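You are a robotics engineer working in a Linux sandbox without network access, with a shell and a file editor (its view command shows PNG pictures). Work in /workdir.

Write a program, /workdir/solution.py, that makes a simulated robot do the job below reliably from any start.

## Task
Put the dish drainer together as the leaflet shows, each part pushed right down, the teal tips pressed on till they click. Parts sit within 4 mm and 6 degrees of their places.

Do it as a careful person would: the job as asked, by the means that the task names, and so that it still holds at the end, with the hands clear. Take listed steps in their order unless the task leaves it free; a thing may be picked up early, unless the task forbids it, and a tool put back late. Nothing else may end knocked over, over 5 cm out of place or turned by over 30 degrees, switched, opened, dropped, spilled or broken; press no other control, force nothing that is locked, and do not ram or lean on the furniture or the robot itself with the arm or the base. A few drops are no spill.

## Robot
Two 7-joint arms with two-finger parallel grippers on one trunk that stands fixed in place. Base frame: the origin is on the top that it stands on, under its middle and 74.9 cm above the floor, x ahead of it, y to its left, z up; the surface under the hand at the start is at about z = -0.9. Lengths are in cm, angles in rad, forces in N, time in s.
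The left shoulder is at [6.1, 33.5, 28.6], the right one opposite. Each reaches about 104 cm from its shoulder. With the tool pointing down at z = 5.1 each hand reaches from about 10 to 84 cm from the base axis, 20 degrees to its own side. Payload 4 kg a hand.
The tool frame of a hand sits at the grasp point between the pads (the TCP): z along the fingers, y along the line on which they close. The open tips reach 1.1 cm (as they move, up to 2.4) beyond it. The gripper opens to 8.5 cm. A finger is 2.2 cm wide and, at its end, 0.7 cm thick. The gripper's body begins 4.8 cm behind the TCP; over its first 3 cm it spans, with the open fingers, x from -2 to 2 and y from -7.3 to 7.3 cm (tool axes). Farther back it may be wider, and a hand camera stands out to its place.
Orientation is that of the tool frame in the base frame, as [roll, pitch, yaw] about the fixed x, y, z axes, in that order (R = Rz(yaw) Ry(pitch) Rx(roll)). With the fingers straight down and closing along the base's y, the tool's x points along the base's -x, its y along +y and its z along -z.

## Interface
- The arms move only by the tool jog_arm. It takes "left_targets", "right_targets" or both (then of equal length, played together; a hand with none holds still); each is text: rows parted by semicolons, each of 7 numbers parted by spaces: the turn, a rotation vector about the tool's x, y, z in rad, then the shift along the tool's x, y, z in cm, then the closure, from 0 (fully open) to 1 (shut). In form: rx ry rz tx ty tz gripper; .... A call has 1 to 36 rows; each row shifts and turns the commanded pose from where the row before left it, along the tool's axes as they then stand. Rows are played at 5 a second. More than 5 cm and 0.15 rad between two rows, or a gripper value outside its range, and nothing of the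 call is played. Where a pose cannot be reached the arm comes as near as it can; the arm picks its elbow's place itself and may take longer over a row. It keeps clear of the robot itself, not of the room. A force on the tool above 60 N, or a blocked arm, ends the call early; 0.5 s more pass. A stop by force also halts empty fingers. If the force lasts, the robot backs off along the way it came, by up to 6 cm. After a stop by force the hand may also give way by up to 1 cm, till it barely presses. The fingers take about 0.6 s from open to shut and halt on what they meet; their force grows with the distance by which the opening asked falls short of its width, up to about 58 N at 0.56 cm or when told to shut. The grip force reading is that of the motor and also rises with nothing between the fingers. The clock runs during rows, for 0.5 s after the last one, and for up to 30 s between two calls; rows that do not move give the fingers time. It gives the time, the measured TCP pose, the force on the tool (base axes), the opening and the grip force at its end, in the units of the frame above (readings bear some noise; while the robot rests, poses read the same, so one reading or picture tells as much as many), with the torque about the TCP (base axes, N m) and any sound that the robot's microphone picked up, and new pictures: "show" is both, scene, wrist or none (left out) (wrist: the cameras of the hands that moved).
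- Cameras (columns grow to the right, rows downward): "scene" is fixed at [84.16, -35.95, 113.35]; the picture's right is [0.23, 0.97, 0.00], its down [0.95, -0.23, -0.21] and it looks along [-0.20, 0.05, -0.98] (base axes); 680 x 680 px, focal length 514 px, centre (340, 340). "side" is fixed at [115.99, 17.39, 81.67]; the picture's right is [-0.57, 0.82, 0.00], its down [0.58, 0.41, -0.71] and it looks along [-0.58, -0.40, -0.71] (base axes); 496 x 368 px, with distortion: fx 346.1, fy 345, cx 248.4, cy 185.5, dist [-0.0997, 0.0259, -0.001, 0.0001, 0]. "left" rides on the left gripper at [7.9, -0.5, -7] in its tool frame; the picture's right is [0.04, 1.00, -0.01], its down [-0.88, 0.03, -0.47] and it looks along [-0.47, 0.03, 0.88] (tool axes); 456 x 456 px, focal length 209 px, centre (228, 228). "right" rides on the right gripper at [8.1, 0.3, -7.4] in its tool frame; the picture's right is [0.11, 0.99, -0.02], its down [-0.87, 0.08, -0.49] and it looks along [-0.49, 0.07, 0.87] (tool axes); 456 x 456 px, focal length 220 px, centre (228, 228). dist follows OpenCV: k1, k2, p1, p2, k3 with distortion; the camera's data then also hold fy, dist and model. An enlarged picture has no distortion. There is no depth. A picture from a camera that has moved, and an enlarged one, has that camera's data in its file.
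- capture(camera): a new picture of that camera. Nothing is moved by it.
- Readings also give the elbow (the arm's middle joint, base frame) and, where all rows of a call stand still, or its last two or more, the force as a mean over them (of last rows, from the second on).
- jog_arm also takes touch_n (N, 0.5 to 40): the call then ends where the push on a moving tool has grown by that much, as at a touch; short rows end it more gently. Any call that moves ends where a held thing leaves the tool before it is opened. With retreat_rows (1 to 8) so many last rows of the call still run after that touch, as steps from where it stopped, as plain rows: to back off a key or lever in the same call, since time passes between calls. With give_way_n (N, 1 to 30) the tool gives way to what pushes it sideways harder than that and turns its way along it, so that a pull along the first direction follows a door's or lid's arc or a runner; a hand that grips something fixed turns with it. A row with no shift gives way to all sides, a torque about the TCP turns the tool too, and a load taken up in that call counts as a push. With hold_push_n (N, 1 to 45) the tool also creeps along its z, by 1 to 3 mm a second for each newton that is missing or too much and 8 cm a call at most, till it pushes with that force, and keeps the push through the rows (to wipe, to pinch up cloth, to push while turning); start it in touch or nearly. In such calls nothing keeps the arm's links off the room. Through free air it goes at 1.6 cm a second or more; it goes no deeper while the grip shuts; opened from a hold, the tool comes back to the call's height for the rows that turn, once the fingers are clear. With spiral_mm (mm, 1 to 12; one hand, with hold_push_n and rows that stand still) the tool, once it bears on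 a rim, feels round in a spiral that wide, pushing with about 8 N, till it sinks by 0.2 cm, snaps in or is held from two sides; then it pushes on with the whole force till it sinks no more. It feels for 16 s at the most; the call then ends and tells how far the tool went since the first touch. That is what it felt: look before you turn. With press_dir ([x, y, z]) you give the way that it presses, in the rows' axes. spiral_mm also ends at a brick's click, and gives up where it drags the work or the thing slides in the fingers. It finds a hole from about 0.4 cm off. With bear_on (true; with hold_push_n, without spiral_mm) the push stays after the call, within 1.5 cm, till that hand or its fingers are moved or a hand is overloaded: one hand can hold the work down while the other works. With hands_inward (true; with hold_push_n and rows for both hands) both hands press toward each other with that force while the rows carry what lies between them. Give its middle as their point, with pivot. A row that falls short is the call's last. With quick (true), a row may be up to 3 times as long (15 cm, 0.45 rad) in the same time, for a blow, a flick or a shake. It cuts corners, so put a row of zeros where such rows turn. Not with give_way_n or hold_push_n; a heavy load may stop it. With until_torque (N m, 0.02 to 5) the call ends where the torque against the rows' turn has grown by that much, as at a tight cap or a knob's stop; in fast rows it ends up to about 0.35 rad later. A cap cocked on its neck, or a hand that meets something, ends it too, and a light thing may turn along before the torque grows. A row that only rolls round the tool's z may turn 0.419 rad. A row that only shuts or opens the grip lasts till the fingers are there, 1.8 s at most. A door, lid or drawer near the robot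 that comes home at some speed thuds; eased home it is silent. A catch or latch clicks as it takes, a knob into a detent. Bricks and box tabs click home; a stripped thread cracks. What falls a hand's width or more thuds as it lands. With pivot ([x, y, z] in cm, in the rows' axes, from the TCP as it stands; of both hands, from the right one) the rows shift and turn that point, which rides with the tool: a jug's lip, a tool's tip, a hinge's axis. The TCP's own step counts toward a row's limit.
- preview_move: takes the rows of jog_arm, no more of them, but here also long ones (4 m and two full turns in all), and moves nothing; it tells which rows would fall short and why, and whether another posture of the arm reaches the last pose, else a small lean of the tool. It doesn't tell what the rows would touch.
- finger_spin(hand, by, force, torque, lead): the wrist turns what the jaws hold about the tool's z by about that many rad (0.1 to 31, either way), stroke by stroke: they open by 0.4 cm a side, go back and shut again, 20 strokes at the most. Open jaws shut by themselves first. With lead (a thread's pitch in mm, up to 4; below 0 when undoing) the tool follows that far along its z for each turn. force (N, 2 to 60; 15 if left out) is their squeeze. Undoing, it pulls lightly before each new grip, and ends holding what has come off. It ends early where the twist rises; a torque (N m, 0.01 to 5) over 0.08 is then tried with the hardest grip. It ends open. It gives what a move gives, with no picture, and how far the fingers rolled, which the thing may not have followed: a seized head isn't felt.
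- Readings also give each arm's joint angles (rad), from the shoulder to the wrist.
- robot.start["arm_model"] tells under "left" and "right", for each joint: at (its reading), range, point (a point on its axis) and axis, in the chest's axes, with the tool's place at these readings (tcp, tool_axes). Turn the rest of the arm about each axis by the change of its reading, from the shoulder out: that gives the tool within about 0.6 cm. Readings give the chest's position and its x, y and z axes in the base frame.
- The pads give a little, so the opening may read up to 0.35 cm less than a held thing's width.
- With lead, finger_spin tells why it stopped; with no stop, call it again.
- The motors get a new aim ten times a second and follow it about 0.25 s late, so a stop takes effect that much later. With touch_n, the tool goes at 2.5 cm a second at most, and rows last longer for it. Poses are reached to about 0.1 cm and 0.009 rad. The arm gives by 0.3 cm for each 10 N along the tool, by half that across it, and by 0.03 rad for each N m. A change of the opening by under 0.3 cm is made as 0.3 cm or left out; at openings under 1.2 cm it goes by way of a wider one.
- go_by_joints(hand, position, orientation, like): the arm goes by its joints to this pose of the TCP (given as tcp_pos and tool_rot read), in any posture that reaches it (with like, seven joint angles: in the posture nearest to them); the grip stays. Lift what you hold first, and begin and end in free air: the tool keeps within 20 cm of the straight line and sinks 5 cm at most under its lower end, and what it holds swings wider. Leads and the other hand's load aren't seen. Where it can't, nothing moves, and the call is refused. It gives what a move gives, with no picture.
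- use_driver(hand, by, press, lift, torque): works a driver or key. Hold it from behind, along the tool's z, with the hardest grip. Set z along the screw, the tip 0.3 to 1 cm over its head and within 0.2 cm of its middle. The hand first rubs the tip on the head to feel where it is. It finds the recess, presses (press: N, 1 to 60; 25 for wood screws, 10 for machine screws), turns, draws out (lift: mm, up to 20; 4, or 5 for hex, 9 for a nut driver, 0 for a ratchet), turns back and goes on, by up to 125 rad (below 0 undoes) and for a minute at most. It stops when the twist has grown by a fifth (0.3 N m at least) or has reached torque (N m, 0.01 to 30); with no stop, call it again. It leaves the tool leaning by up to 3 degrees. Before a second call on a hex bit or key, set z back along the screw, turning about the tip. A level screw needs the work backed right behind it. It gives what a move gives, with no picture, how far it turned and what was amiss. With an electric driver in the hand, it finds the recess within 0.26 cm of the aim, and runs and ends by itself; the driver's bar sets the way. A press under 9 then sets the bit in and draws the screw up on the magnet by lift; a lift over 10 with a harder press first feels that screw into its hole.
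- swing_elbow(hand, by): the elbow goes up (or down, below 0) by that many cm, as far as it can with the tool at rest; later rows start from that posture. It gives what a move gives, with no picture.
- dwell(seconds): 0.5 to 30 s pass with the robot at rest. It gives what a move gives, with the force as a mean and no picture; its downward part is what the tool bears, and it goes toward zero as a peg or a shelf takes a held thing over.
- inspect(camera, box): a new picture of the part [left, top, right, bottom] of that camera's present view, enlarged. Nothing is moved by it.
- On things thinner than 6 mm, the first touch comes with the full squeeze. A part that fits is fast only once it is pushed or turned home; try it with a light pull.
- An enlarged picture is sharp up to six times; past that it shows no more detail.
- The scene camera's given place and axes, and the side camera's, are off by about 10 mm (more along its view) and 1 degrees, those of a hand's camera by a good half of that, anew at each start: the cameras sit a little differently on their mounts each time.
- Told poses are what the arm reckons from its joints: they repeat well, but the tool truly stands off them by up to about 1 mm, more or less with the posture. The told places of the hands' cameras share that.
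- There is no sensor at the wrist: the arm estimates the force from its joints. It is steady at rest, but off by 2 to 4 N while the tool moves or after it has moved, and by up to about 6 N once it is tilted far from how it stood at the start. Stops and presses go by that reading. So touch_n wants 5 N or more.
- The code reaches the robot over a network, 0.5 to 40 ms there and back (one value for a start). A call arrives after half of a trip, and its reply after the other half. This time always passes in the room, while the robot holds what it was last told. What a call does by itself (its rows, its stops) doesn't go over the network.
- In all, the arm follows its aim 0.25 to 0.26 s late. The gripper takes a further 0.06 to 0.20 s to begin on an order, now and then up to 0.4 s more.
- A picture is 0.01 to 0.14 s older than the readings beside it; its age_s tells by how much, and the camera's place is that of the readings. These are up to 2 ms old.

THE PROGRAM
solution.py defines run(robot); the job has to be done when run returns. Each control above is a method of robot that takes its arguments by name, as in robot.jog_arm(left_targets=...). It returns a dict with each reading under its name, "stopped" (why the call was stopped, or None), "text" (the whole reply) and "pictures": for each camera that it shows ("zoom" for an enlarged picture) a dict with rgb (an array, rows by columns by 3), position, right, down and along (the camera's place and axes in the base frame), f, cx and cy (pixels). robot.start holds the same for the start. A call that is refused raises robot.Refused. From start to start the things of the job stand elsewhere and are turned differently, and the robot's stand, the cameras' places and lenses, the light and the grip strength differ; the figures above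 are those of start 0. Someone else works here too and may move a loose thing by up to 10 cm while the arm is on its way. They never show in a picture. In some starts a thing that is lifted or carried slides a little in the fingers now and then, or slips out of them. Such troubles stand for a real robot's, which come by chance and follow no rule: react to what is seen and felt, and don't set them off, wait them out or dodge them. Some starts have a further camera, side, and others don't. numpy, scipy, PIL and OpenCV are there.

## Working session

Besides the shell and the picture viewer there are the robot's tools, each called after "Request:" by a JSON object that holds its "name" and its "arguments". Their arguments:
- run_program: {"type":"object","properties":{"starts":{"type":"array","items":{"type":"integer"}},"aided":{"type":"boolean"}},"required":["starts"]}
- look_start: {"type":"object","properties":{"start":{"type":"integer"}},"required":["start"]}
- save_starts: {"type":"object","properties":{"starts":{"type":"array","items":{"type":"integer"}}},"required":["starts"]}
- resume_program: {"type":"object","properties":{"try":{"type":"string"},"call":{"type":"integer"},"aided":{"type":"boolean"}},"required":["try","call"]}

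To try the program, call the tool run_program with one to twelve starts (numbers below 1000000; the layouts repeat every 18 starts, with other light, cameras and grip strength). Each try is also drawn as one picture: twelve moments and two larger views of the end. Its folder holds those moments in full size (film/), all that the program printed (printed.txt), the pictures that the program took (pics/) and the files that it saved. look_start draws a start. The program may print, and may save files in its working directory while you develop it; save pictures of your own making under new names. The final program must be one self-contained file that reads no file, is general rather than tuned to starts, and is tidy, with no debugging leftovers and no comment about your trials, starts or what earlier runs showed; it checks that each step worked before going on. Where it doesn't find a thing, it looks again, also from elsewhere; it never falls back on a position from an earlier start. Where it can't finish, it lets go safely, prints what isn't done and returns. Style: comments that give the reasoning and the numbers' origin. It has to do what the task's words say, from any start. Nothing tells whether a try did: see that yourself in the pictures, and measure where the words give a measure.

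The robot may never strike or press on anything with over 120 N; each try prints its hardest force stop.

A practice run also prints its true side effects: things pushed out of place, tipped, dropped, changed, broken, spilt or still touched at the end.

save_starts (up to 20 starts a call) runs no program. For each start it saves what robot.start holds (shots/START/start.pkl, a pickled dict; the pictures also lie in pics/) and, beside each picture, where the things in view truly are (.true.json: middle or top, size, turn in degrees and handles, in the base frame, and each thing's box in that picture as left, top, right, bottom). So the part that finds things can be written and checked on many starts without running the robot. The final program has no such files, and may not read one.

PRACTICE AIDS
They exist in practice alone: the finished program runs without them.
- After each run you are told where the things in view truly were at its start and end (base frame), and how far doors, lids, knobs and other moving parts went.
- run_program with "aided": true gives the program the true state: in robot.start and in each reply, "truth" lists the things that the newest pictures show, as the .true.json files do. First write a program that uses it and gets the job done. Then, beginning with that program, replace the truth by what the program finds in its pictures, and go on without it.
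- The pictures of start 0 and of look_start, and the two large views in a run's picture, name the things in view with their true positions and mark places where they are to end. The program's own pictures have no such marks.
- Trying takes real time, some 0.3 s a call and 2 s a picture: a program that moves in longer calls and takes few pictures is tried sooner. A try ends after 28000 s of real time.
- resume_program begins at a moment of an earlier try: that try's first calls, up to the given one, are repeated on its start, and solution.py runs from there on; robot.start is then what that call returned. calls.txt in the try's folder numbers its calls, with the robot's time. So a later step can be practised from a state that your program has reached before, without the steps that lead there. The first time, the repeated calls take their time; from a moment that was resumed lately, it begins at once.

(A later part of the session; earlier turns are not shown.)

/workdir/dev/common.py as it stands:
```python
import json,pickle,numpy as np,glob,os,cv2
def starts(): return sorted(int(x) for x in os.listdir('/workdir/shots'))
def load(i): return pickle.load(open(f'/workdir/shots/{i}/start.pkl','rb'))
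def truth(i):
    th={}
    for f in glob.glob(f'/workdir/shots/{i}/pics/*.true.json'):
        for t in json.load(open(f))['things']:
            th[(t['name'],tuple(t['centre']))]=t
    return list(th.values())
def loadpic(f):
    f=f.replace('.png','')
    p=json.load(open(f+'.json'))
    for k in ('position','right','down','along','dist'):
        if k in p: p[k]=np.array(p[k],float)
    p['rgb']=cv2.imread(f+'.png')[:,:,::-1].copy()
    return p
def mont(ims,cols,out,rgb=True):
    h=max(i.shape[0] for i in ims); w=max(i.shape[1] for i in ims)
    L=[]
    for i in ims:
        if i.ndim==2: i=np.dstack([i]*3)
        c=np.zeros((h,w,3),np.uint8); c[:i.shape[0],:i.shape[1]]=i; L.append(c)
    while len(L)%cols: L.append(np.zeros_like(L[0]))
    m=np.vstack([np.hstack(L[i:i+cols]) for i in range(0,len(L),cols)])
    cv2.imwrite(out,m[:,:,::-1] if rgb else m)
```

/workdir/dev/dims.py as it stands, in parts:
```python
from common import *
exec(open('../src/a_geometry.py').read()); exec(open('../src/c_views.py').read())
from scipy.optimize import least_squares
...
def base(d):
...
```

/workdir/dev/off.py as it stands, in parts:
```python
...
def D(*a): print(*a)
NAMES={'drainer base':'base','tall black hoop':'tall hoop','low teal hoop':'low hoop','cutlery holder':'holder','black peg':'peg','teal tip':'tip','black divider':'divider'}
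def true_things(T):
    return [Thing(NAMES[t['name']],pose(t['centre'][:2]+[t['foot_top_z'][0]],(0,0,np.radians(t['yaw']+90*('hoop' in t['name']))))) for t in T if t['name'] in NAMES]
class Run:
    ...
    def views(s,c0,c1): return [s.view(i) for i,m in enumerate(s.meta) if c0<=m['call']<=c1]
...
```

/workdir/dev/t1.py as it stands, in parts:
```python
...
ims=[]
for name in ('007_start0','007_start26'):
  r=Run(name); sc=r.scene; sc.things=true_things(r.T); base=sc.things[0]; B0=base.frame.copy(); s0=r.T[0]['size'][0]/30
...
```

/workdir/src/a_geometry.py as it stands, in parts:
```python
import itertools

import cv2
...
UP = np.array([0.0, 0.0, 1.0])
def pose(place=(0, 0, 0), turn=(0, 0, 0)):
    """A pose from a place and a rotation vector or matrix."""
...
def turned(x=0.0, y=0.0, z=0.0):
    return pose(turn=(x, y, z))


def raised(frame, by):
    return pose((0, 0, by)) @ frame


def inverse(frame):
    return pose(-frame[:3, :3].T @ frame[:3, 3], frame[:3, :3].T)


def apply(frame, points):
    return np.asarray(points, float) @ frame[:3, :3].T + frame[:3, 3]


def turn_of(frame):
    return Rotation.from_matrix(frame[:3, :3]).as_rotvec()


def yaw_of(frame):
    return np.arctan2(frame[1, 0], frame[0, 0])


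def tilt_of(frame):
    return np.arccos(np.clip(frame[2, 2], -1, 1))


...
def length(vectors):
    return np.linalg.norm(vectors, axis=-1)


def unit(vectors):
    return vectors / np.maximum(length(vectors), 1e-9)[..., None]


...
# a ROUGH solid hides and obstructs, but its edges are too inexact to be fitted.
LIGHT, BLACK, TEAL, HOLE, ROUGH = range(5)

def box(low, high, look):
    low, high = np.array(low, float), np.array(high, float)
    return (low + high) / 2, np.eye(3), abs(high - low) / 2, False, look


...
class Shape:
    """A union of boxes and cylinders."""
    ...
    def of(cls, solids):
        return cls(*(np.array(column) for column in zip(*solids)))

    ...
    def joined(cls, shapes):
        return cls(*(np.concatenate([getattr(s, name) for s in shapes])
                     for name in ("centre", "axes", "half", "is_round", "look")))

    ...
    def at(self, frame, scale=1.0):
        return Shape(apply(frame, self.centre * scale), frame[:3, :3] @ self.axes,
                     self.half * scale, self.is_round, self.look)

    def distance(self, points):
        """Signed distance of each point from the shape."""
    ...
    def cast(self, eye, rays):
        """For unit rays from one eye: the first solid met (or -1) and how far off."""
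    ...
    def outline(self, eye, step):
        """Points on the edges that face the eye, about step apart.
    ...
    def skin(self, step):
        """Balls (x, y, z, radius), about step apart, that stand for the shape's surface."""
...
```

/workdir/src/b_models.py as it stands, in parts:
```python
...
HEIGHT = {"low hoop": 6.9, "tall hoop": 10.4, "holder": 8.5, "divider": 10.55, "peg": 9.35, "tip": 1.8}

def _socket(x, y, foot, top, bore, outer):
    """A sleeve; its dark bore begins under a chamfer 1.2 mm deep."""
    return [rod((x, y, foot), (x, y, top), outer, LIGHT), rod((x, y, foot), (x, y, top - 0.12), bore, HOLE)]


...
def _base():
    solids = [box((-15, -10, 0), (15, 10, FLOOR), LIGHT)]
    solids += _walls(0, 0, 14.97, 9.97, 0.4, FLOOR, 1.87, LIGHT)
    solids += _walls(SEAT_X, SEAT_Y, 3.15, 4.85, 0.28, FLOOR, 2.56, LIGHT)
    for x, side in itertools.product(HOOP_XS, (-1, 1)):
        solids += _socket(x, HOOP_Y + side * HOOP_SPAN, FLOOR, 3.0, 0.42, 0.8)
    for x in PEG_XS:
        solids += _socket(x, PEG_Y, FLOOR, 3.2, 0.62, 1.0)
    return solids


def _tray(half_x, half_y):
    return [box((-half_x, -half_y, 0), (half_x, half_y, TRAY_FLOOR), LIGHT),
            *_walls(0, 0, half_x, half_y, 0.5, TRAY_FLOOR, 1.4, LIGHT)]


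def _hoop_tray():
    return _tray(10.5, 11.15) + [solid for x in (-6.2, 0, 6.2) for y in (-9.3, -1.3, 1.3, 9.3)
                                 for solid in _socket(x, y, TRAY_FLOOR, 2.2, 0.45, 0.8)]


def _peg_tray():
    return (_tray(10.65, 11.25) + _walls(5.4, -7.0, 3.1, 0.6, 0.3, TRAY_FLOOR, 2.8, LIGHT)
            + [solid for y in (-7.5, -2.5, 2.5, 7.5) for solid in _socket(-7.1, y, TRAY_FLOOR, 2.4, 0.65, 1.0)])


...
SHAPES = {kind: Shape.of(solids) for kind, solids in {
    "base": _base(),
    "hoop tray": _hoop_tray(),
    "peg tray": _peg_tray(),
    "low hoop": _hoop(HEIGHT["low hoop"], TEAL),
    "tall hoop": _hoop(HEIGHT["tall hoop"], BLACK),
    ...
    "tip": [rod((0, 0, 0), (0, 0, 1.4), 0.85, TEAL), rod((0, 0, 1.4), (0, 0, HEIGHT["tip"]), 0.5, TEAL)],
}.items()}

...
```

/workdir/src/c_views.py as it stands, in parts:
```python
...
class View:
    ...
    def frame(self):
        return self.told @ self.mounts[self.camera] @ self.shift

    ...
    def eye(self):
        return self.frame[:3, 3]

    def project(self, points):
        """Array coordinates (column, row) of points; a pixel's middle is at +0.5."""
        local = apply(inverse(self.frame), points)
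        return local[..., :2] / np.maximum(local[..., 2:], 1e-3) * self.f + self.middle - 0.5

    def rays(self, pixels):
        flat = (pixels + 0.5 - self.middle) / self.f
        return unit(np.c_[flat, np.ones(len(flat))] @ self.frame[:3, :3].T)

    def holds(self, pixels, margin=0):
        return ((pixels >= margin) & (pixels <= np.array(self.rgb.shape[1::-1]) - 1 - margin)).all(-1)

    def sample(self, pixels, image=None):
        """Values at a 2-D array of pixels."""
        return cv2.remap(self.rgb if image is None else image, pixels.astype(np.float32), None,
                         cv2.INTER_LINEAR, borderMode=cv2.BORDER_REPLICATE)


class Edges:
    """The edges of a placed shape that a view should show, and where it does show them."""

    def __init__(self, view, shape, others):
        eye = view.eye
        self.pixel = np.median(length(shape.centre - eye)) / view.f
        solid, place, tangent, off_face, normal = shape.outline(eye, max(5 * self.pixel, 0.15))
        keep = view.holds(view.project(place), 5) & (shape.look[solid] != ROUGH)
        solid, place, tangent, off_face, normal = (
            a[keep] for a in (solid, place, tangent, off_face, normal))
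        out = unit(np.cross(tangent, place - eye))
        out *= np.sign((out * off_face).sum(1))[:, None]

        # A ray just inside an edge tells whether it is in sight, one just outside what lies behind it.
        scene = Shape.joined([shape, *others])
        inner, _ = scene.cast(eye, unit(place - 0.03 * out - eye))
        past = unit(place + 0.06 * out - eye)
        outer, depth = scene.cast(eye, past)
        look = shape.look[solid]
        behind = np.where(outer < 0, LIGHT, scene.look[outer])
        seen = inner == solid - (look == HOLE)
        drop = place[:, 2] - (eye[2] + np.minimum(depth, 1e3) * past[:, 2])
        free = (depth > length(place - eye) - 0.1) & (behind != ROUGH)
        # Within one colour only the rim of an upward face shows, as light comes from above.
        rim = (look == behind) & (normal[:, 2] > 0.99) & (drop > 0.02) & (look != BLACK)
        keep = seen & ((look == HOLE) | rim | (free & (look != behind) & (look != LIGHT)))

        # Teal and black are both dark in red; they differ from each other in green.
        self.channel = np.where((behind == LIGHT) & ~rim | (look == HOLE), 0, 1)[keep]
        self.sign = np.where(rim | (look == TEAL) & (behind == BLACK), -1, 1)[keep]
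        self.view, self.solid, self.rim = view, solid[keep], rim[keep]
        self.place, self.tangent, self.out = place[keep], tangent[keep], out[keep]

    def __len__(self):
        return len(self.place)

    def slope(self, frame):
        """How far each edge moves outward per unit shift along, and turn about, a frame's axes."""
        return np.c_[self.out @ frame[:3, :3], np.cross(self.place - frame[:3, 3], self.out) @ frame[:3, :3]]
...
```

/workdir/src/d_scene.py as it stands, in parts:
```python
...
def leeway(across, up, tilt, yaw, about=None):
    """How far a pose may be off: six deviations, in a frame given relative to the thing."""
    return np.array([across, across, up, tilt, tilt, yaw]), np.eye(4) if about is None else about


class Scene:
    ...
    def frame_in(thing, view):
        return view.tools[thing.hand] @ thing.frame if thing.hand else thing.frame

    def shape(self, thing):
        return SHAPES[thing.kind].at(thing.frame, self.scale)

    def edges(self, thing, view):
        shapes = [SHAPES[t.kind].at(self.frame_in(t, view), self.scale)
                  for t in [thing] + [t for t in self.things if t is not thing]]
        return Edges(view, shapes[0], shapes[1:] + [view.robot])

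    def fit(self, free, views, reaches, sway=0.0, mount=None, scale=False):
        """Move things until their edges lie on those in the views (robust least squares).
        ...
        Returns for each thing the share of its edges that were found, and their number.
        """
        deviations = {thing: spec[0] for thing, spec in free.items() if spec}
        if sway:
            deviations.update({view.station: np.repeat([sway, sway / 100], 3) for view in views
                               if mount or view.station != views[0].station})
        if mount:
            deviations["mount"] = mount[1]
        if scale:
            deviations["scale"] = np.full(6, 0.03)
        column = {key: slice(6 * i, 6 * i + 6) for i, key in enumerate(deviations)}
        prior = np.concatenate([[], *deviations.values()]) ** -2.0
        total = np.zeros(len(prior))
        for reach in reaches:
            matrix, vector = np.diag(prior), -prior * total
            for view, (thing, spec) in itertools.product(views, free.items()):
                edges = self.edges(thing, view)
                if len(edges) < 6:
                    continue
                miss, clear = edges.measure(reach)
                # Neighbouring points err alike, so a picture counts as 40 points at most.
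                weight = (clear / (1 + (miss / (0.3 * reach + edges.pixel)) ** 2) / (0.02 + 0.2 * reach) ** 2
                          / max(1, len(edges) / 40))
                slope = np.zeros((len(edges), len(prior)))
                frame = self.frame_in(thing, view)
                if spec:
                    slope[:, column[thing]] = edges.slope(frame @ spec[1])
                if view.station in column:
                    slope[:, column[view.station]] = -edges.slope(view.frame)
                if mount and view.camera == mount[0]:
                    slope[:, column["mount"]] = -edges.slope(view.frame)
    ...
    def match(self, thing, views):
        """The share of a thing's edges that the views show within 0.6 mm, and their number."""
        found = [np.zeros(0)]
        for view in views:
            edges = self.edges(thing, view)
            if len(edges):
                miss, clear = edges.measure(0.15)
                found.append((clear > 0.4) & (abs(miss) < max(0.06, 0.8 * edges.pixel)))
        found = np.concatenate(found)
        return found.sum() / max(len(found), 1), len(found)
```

View /tmp/m.png

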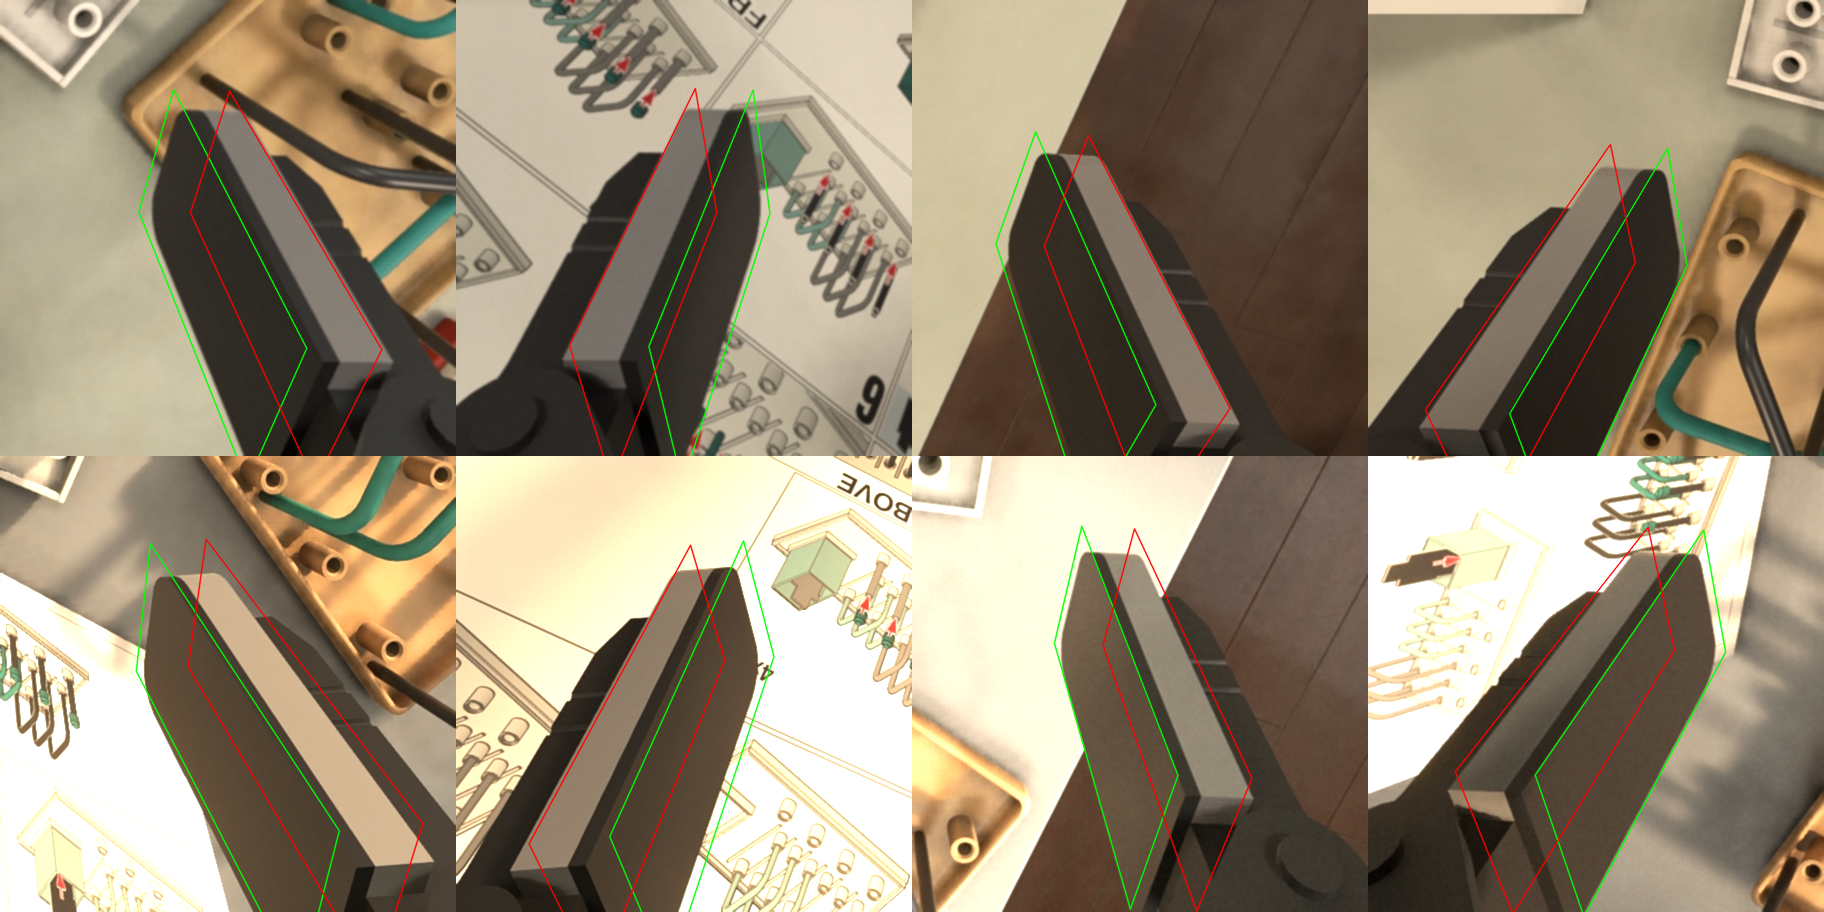

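```bash
cd /workdir; python3 - <<'E'
def sub(f,*pairs):
    s=open(f).read()
    for a,b in pairs:
        assert s.count(a)==1,(f,a,s.count(a)); s=s.replace(a,b)
    open(f,'w').write(s)
open('/workdir/dev/ed.py','w').write('''def sub(f,*pairs):
    f='/workdir/'+f; s=open(f).read()
    for a,b in pairs:
        assert s.count(a)==1,(f,a,s.count(a)); s=s.replace(a,b)
    open(f,'w').write(s)
def between(f,a,b,new):
    f='/workdir/'+f; s=open(f).read(); assert s.count(a)==1,(a,s.count(a)); i=s.index(a); j=s.index(b,i+len(a)) if b else len(s)
    open(f,'w').write(s[:i]+new+s[j:])
''')
exec(open('/workdir/dev/ed.py').read())
sub('src/a_geometry.py',("LIGHT, BLACK, TEAL, HOLE, ROUGH = range(5)","""LIGHT, WOOD, TEAL, BLACK, HOLE, ROUGH = range(6)
TYPICAL_RGB = np.array([(200, 195, 190), (170, 115, 70), (35, 95, 85), (40, 40, 40), (20, 20, 20), (40, 40, 40)])"""))
between('src/c_views.py','class Edges:','    def __len__','''class Edges:
    """The edges of a placed shape that should show from an eye, and where a view does show them."""

    def __init__(self, shape, others, eye, step, view=None):
        solid, place, tangent, off_face, normal = shape.outline(eye, step)
        keep = (shape.look[solid] != ROUGH) & (view.holds(view.project(place), 5) if view else True)
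        solid, place, tangent, off_face, normal = (a[keep] for a in (solid, place, tangent, off_face, normal))
        out = unit(np.cross(tangent, place - eye))
        out *= np.sign((out * off_face).sum(1))[:, None]

        # A ray just inside an edge tells whether it is in sight, one just outside what lies behind it.
        scene = Shape.joined([shape, *others])
        inner, _ = scene.cast(eye, unit(place - 0.03 * out - eye))
        past = unit(place + 0.06 * out - eye)
        outer, depth = scene.cast(eye, past)
        look, behind = shape.look[solid], np.where(outer < 0, LIGHT, scene.look[outer])
        seen = inner == solid - (look == HOLE)
        drop = place[:, 2] - (eye[2] + np.minimum(depth, 1e4) * past[:, 2])
        free = (depth > length(place - eye) - 0.1) & (behind != ROUGH)
        # Within one colour only the rim of an upward face shows, as the light comes from above.
        rim = (look == behind) & (normal[:, 2] > 0.99) & (drop > 0.02) & (look != BLACK)
        keep = seen & ((look == HOLE) | rim | (free & (look != behind) & (look != LIGHT)))

        # Each edge is sought in the colour channel in which its two sides differ most.
        change = np.log(TYPICAL_RGB[behind[keep]] / TYPICAL_RGB[look[keep]]) - [0, 1e-3, 0]
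        self.channel = abs(change).argmax(1)
        self.sign = np.sign(change[np.arange(len(change)), self.channel])
        self.place, self.tangent, self.out, self.rim = place[keep], tangent[keep], out[keep], rim[keep]
        self.view, self.solid = view, solid[keep]

''')
sub('src/c_views.py',('''    def holds(self, pixels''','''    def pixel_at(self, points):
        """What a pixel spans at these points, in cm."""
        return np.median(length(points - self.eye)) / self.f

    def holds(self, pixels'''),
('''    def sample(self, pixels, image=None):
        """Values at a 2-D array of pixels."""
        return cv2.remap(self.rgb if image is None else image, pixels.astype(np.float32), None,
                         cv2.INTER_LINEAR, borderMode=cv2.BORDER_REPLICATE)
''','''    def sample(self, pixels):
        """The colours at a 2-D array of pixels."""
        return cv2.remap(self.rgb, pixels.astype(np.float32), None, cv2.INTER_LINEAR, borderMode=cv2.BORDER_REPLICATE)

    @functools.cached_property
    def log_rgb(self):
        """Log colours, in which shade is only an offset; NaN where the robot is in the way."""
        rows, columns = self.rgb.shape[:2]
        grid = (np.indices((60, 60)).reshape(2, -1).T[:, ::-1] + 0.5) * [columns / 60, rows / 60]
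        hidden = (self.robot.cast(self.eye, self.rays(grid))[0] >= 0).reshape(60, 60)
        hidden = cv2.resize(ndimage.binary_dilation(hidden).astype(np.uint8), (columns, rows))
        return np.where(hidden[..., None], np.float32("nan"), np.log(self.rgb + 10))
'''))
sub('src/a_geometry.py',("import itertools\n","import functools\nimport itertools\n"))
sub('src/d_scene.py',("        return Edges(view, shapes[0], shapes[1:] + [view.robot])","        step = max(5 * view.pixel_at(shapes[0].centre), 0.15)\n        return Edges(shapes[0], shapes[1:] + [view.robot] * (thing.kind != \"pads\"), view.eye, step, view)"),
("SHAPES[t.kind].at(self.frame_in(t, view), self.scale)\n                  for","self.shape(t, self.frame_in(t, view)) for"),
('''    def shape(self, thing):
        return SHAPES[thing.kind].at(thing.frame, self.scale)''','''    def shape(self, thing, frame=None):
        scale = 1.0 if thing.kind == "pads" else self.scale
        return SHAPES[thing.kind].at(thing.frame if frame is None else frame, scale)'''),
("""                weight = (clear / (1 + (miss / (0.3 * reach + edges.pixel)) ** 2) / (0.02 + 0.2 * reach) ** 2
                          / max(1, len(edges) / 40))""","""                weight = (clear / (1 + (miss / (0.3 * reach + 0.5 * view.pixel_at(edges.place))) ** 2)
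                          / (0.01 + 0.1 * reach) ** 2 / max(1, len(edges) / 40))"""),
("0.8 * edges.pixel","0.8 * view.pixel_at(edges.place)"),
("                if scale:\n                    slope","                if scale and spec:\n                    slope"),
("""        total = np.zeros(len(prior))
""","""        total = np.zeros(len(prior))
        # A camera's corrections count from its told pose, a thing's from where it was believed to be.
        so_far = {view.station: view.shift for view in views} | ({"mount": self.mounts[mount[0]]} if mount else {})
        for key in so_far.keys() & column.keys():
            total[column[key]] = np.r_[so_far[key][:3, 3], turn_of(so_far[key])]
"""))
sub('src/b_models.py',("def _socket(x, y, foot, top, bore, outer):","def _socket(x, y, foot, top, bore, outer, look):"),("(x, y, top), outer, LIGHT)","(x, y, top), outer, look)"),
("0.42, 0.8)","0.42, 0.8, LIGHT)"),("0.62, 1.0)","0.62, 1.0, LIGHT)"),("TRAY_FLOOR), LIGHT)","TRAY_FLOOR), WOOD)"),("TRAY_FLOOR, 1.4, LIGHT)","TRAY_FLOOR, 1.4, WOOD)"),("0.45, 0.8)","0.45, 0.8, WOOD)"),("2.8, LIGHT)","2.8, WOOD)"),("0.65, 1.0)","0.65, 1.0, WOOD)"),
('''}.items()}''','''    # The wide open finger tips in the tool frame: black rubber on a grey plate.
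    "pads": [box((-1.1, s * inner, -2.64), (1.1, s * outer, 1.11), look)
             for s in (-1, 1) for inner, outer, look in ((4.265, 4.465, BLACK), (4.465, 5.0, LIGHT))],
}.items()}'''))
E
cat > src/e_search.py <<'E'


# --------------------------------------------------------------------------
# Finding things from scratch. The views are laid onto level planes, and each
# thing's outline is tried there at every place and yaw. The edge fit above then
# refines the best guesses and tells the true ones from the false.
# --------------------------------------------------------------------------

CELL, DIRECTIONS = 0.2, 16      # the planes' grid (half a wire's radius), and edge directions told apart
FLAT_KINDS = ("base", "hoop tray", "peg tray")
TEAL_KINDS = ("holder", "low hoop", "tip")


class Planes:
    """Level slices through what some views show round a middle, out to a half size."""

    def __init__(self, views, middle, half):
        self.views, self.cache = views, {}
        self.corner = np.asarray(middle[:2], float) - half
        self.size = tuple(int(v) for v in np.broadcast_to(2 * np.asarray(half) / CELL, 2))

    def slice(self, feature, height):
        """An array [y, x]: the mean log blue, or how far from dark or teal the least such view is.

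        A point inside a dark part looks dark from everywhere, so the last two carve out the parts.
        """
        layers = []
        for view in self.views:
            lens = np.array([[view.f, 0, view.middle[0] - 0.5], [0, view.f, view.middle[1] - 0.5], [0, 0, 1]])
            plane = np.array([[CELL, 0, self.corner[0]], [0, CELL, self.corner[1]], [0, 0, height], [0, 0, 1]])
            red, green, blue = np.moveaxis(view.log_rgb, 2, 0)
            image = red - green if feature == "teal" else red if feature == "dark" else blue
            layers.append(cv2.warpPerspective(image, lens @ inverse(view.frame)[:3] @ plane, self.size,
                                              flags=cv2.INTER_LINEAR | cv2.WARP_INVERSE_MAP, borderValue=np.nan))
        if feature != "blue":
            return np.fmax.reduce(layers)
        count = np.isfinite(layers).sum(0)
        return np.where(count > 0, np.nansum(layers, 0) / np.maximum(count, 1), np.nan).astype(np.float32)

    def edge_maps(self, feature, height):
        """For each direction, how clearly the slice rises that way near each second cell (0 to 1)."""
        key = feature, round(height, 1)
        if key not in self.cache:
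            layer = self.slice(*key)
            rise = np.nan_to_num([cv2.Sobel(layer, -1, 1, 0), cv2.Sobel(layer, -1, 0, 1)]) / 4
            size = np.hypot(*rise) + 1e-6
            clear = size ** 2 / (size ** 2 + (0.06 if feature == "blue" else 0.15) ** 2)
            maps = []
            for angle in np.arange(DIRECTIONS, dtype=np.float32) * 2 * np.pi / DIRECTIONS:
                agree = np.maximum((rise[0] * np.cos(angle) + rise[1] * np.sin(angle)) / size - 0.7, 0) / 0.3
                maps.append(cv2.dilate(clear * agree, np.ones((3, 3)))[::2, ::2])
            # Print and grain rise every way; taking off the mean leaves them no credit.
            self.cache[key] = np.array(maps) - np.mean(maps, 0)
        return self.cache[key]

    def guesses(self, feature, points, ways, yaws, count):
        """The best (score, pose) for an outline given as points and the ways in which the slice rises."""
        pad = int(length(points[:, :2]).max() / (2 * CELL)) + 2
        maps = {z: np.pad(self.edge_maps(feature, z), ((0, 0), (pad, pad), (pad, pad))) for z in set(points[:, 2])}
        rows, columns = np.array(maps[points[0, 2]].shape[1:]) - 2 * pad
        scores = np.zeros((len(yaws), rows, columns), np.float32)
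        for score, yaw in zip(scores, yaws):
            cells = np.round(apply(turned(z=yaw), points)[:, :2] / (2 * CELL)).astype(int) + pad
            bins = np.round((np.arctan2(ways[:, 1], ways[:, 0]) + yaw) * DIRECTIONS / (2 * np.pi)).astype(int)
            for (x, y), z, direction in zip(cells, points[:, 2], bins % DIRECTIONS):
                score += maps[z][direction, y:y + rows, x:x + columns]
        best = scores.max(0) / len(points)
        peaks = np.argwhere(best == ndimage.maximum_filter(best, 5))
        peaks = peaks[np.argsort(-best[tuple(peaks.T)])[:count]]
        return [(best[y, x], pose((*self.corner + np.array([x, y]) * 2 * CELL, 0), (0, 0, yaws[scores[:, y, x].argmax()])))
                for y, x in peaks]

    def flat_guesses(self, kind, scale, table, yaws=np.arange(0, 2 * np.pi, 0.03), count=1):
        """Guesses for the base or a tray, by the rims and holes that show from above."""
        edges = Edges(SHAPES[kind].at(pose((0, 0, table)), scale), [], 500 * UP, 1.3)
        points = np.c_[edges.place[:, :2], edges.place[:, 2].round(1)]
        found = self.guesses("blue", points, edges.out * edges.sign[:, None], yaws, count)
        return [(score, raised(frame, table)) for score, frame in found]

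    def part_guesses(self, kind, scale, rest, count):
        """Guesses for a part in a resting pose, by its cross-sections at a few heights."""
        solid_holder = Shape.of([box((-2.8, -4.5, 0), (2.8, 4.5, HEIGHT["holder"]), TEAL)])
        shape = (solid_holder if kind == "holder" else SHAPES[kind]).at(rest, scale)
        balls = shape.skin(0.5)
        foot, top = (balls[:, 2] - balls[:, 3]).min(), (balls[:, 2] + balls[:, 3]).max()
        levels = [(foot + top) / 2] if top - foot < 3 else np.arange(top - 0.4, foot + 2.5, -2.0)
        _, place, tangent, off_face, _ = shape.outline(500 * UP, 0.5)
        ways = unit(np.cross(tangent, UP))
        ways *= np.sign((ways * off_face).sum(1))[:, None]
        points = np.concatenate([np.c_[place[:, :2], np.full(len(place), z)] for z in levels])
        ways = np.tile(ways, (len(levels), 1))
        on_rim = (shape.distance(points - 0.12 * ways) < 0) & (shape.distance(points + 0.3 * ways) > 0.2)
        upright = tilt_of(rest) < 0.1
        yaws = [0.0] if kind == "tip" or kind == "peg" and upright else np.arange(0, np.pi * (2 - upright), 0.07)
        found = self.guesses("teal" if kind in TEAL_KINDS else "dark", points[on_rim], ways[on_rim], yaws, count)
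        return [(score, frame @ rest) for score, frame in found]
E
cd dev; cat > t2.py <<'E'
from off import *
for name in ('007_start0','007_start26'):
  r=Run(name); sc=r.scene; TT=true_things(r.T); B0=TT[0].frame.copy(); s0=r.T[0]['size'][0]/30
  for V in (r.views(3,7),r.views(8,12)):
    t=time.time(); P=Planes(V,(50,-5),np.array([35,55]))
    for s in np.arange(.9,1.11,.025):
        g=P.flat_guesses('base',s,-.5,count=3); print('%.3f %.2f'%(s/s0,g[0][0]),(g[0][1]@inverse(B0))[:3,:3][1,0].round(2),(g[0][1]-B0)[:2,3].round(1),end=' | ')
    print(time.time()-t)
  sc.things=TT[:1]; base=TT[0]
  for side,V,W in(('left',r.views(25,43),r.views(46,56)),('right',r.views(58,76),r.views(79,90))):
    base.frame=B0.copy(); sc.scale=s0*1.002
    sc.fit({base:leeway(1,1,.001,.03)},V,[1.5,1.2,1,.8,.6,.4,.3,.2,.1,.1,.08],sway=.03,mount=(side,np.repeat([.8,.01],3)))
    C=np.mean([t.frame[:3,3] for t in TT[1:] if ('hoop' in t.kind)==(side=='right')],0)
    P=Planes(W,C,18); z=base.frame[2,3]
    for k in ('hoop tray','peg tray'):
        print(k,[(round(s,2),f[:2,3].round(1),round(yaw_of(f),2)) for s,f in P.flat_guesses(k,sc.scale,z,count=2)])
    for k in (('tall hoop','low hoop') if side=='right' else ('holder','divider','peg','tip')):
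        t=time.time(); G=P.part_guesses(k,sc.scale,pose((0,0,z+.45)),7)
        print(k,['%.2f/%.1f'%(s,min(length((f-t.frame)[:2,3]) for t in TT if t.kind==k)) for s,f in G],'%.1fs'%(time.time()-t))
E
python3 t2.py
```

```text
0.868 0.13 0.01 [1.2 2.4] | 0.892 0.15 0.01 [-0.4  2.4] | 0.916 0.17 0.01 [-0.4  2.8] | 0.941 0.33 0.01 [0.  1.6] | 0.965 0.34 -0.02 [0.  1.6] | 0.989 0.24 0.01 [0. 2.] | 1.013 0.14 0.01 [-0.4  3.2] | 1.037 0.12 0.01 [-0.4  3.2] | 1.061 0.14 0.01 [0.8 0. ] | 9.498093128204346
0.868 0.16 0.01 [-0.4  1.2] | 0.892 0.15 0.01 [-0.4  0.8] | 0.916 0.15 0.04 [ 1.2 -1.2] | 0.941 0.18 0.01 [ 0.8 -1.6] | 0.965 0.29 0.01 [ 0.4 -1.2] | 0.989 0.42 0.01 [ 0.4 -0.8] | 1.013 0.46 0.01 [ 0.8 -0.8] | 1.037 0.28 0.01 [ 0.8 -0.8] | 1.061 0.17 0.01 [ 0.  -1.6] | 9.78339958190918
hoop tray [(0.26, array([65.6,  3.6]), -1.69), (0.19, array([64.,  4.]), 3.0)]
peg tray [(0.5, array([65.6,  3.6]), 1.44), (0.25, array([65.2,  1.2]), 1.47)]
holder ['0.65/0.3', '0.28/2.5', '0.26/2.5', '0.25/2.6', '0.23/2.2', '0.16/3.7', '0.14/14.4'] 0.0s
divider ['0.40/11.1', '0.38/8.7', '0.34/9.4', '0.33/11.2', '0.31/9.9', '0.30/11.9', '0.29/15.5'] 0.0s
peg ['0.55/0.1', '0.53/0.3', '0.52/0.1', '0.51/0.3', '0.23/13.4', '0.23/9.8', '0.22/10.9'] 0.0s
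tip ['0.69/7.4', '0.68/0.4', '0.68/0.2', '0.58/0.5', '0.30/4.7', '0.30/4.7', '0.21/6.6'] 0.0s
hoop tray [(0.41, array([ 49.3, -58.2]), 1.29), (0.23, array([ 51.3, -51.8]), 1.29)]
peg tray [(0.36, array([ 49.3, -57.8]), -1.84), (0.21, array([ 48.5, -61. ]), -1.84)]
tall hoop ['0.49/0.2', '0.44/0.1', '0.42/0.2', '0.27/4.5', '0.27/1.7', '0.25/6.1', '0.24/2.8'] 0.0s
low hoop ['0.56/0.2', '0.51/0.1', '0.47/0.0', '0.31/5.4', '0.25/7.5', '0.25/8.1', '0.24/6.6'] 0.0s
0.964 0.14 0.01 [-0.6 -0.5] | 0.991 0.23 -0.02 [ 0.2 -0.9] | 1.018 0.35 -0.02 [ 0.2 -0.9] | 1.045 0.31 0.01 [ 0.2 -0.9] | 1.071 0.16 -0.02 [ 0.2 -0.5] | 1.098 0.16 0.01 [-0.6 -0.1] | 1.125 0.15 -0.02 [-1.4  0.3] | 1.152 0.14 0.01 [-1.4  0.7] | 1.179 0.15 0.01 [-1.8  1.1] | 9.746447086334229
0.964 0.32 -0.02 [-0.2 -0.5] | 0.991 0.40 0.01 [-0.2 -0.1] | 1.018 0.30 0.01 [-0.2 -0.1] | 1.045 0.17 0.01 [-0.6 -0.1] | 1.071 0.13 0.01 [-1.4  0.7] | 1.098 0.14 0.01 [-1.4 -0.5] | 1.125 0.15 0.01 [-1.8 -0.1] | 1.152 0.13 0.01 [-1.8 -0.1] | 1.179 0.12 0.01 [-2.6  1.9] | 9.450482845306396
hoop tray [(0.2, array([66.6, 14.5]), -1.51), (0.2, array([64.6, 14.9]), 0.06)]
peg tray [(0.43, array([66.6, 14.5]), 1.65), (0.28, array([65. , 14.9]), -3.1)]
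holder ['0.64/0.3', '0.26/2.6', '0.23/2.2', '0.18/17.8', '0.18/4.5', '0.17/18.5', '0.15/17.8'] 0.0s
divider ['0.50/0.3', '0.31/13.9', '0.31/7.3', '0.28/11.1', '0.26/12.7', '0.25/15.4', '0.23/11.7'] 0.0s
peg ['0.54/0.2', '0.54/0.1', '0.52/0.2', '0.50/0.0', '0.38/8.3', '0.25/9.1', '0.25/5.4'] 0.0s
tip ['0.70/0.1', '0.68/7.6', '0.68/0.3', '0.68/0.1', '0.38/9.3', '0.29/4.2', '0.26/8.2'] 0.0s
hoop tray [(0.38, array([ 62.1, -47.4]), 1.26), (0.21, array([ 54.9, -45.4]), 1.29)]
peg tray [(0.28, array([ 62.1, -47.8]), 1.26), (0.2, array([ 54.9, -45.8]), 2.76)]
tall hoop ['0.46/0.1', '0.38/0.3', '0.37/0.4', '0.28/7.3', '0.27/1.9', '0.26/9.5', '0.24/5.8'] 0.0s
low hoop ['0.61/0.1', '0.57/0.2', '0.52/0.1', '0.24/2.5', '0.23/2.9', '0.22/2.2', '0.21/4.7'] 0.0s
```

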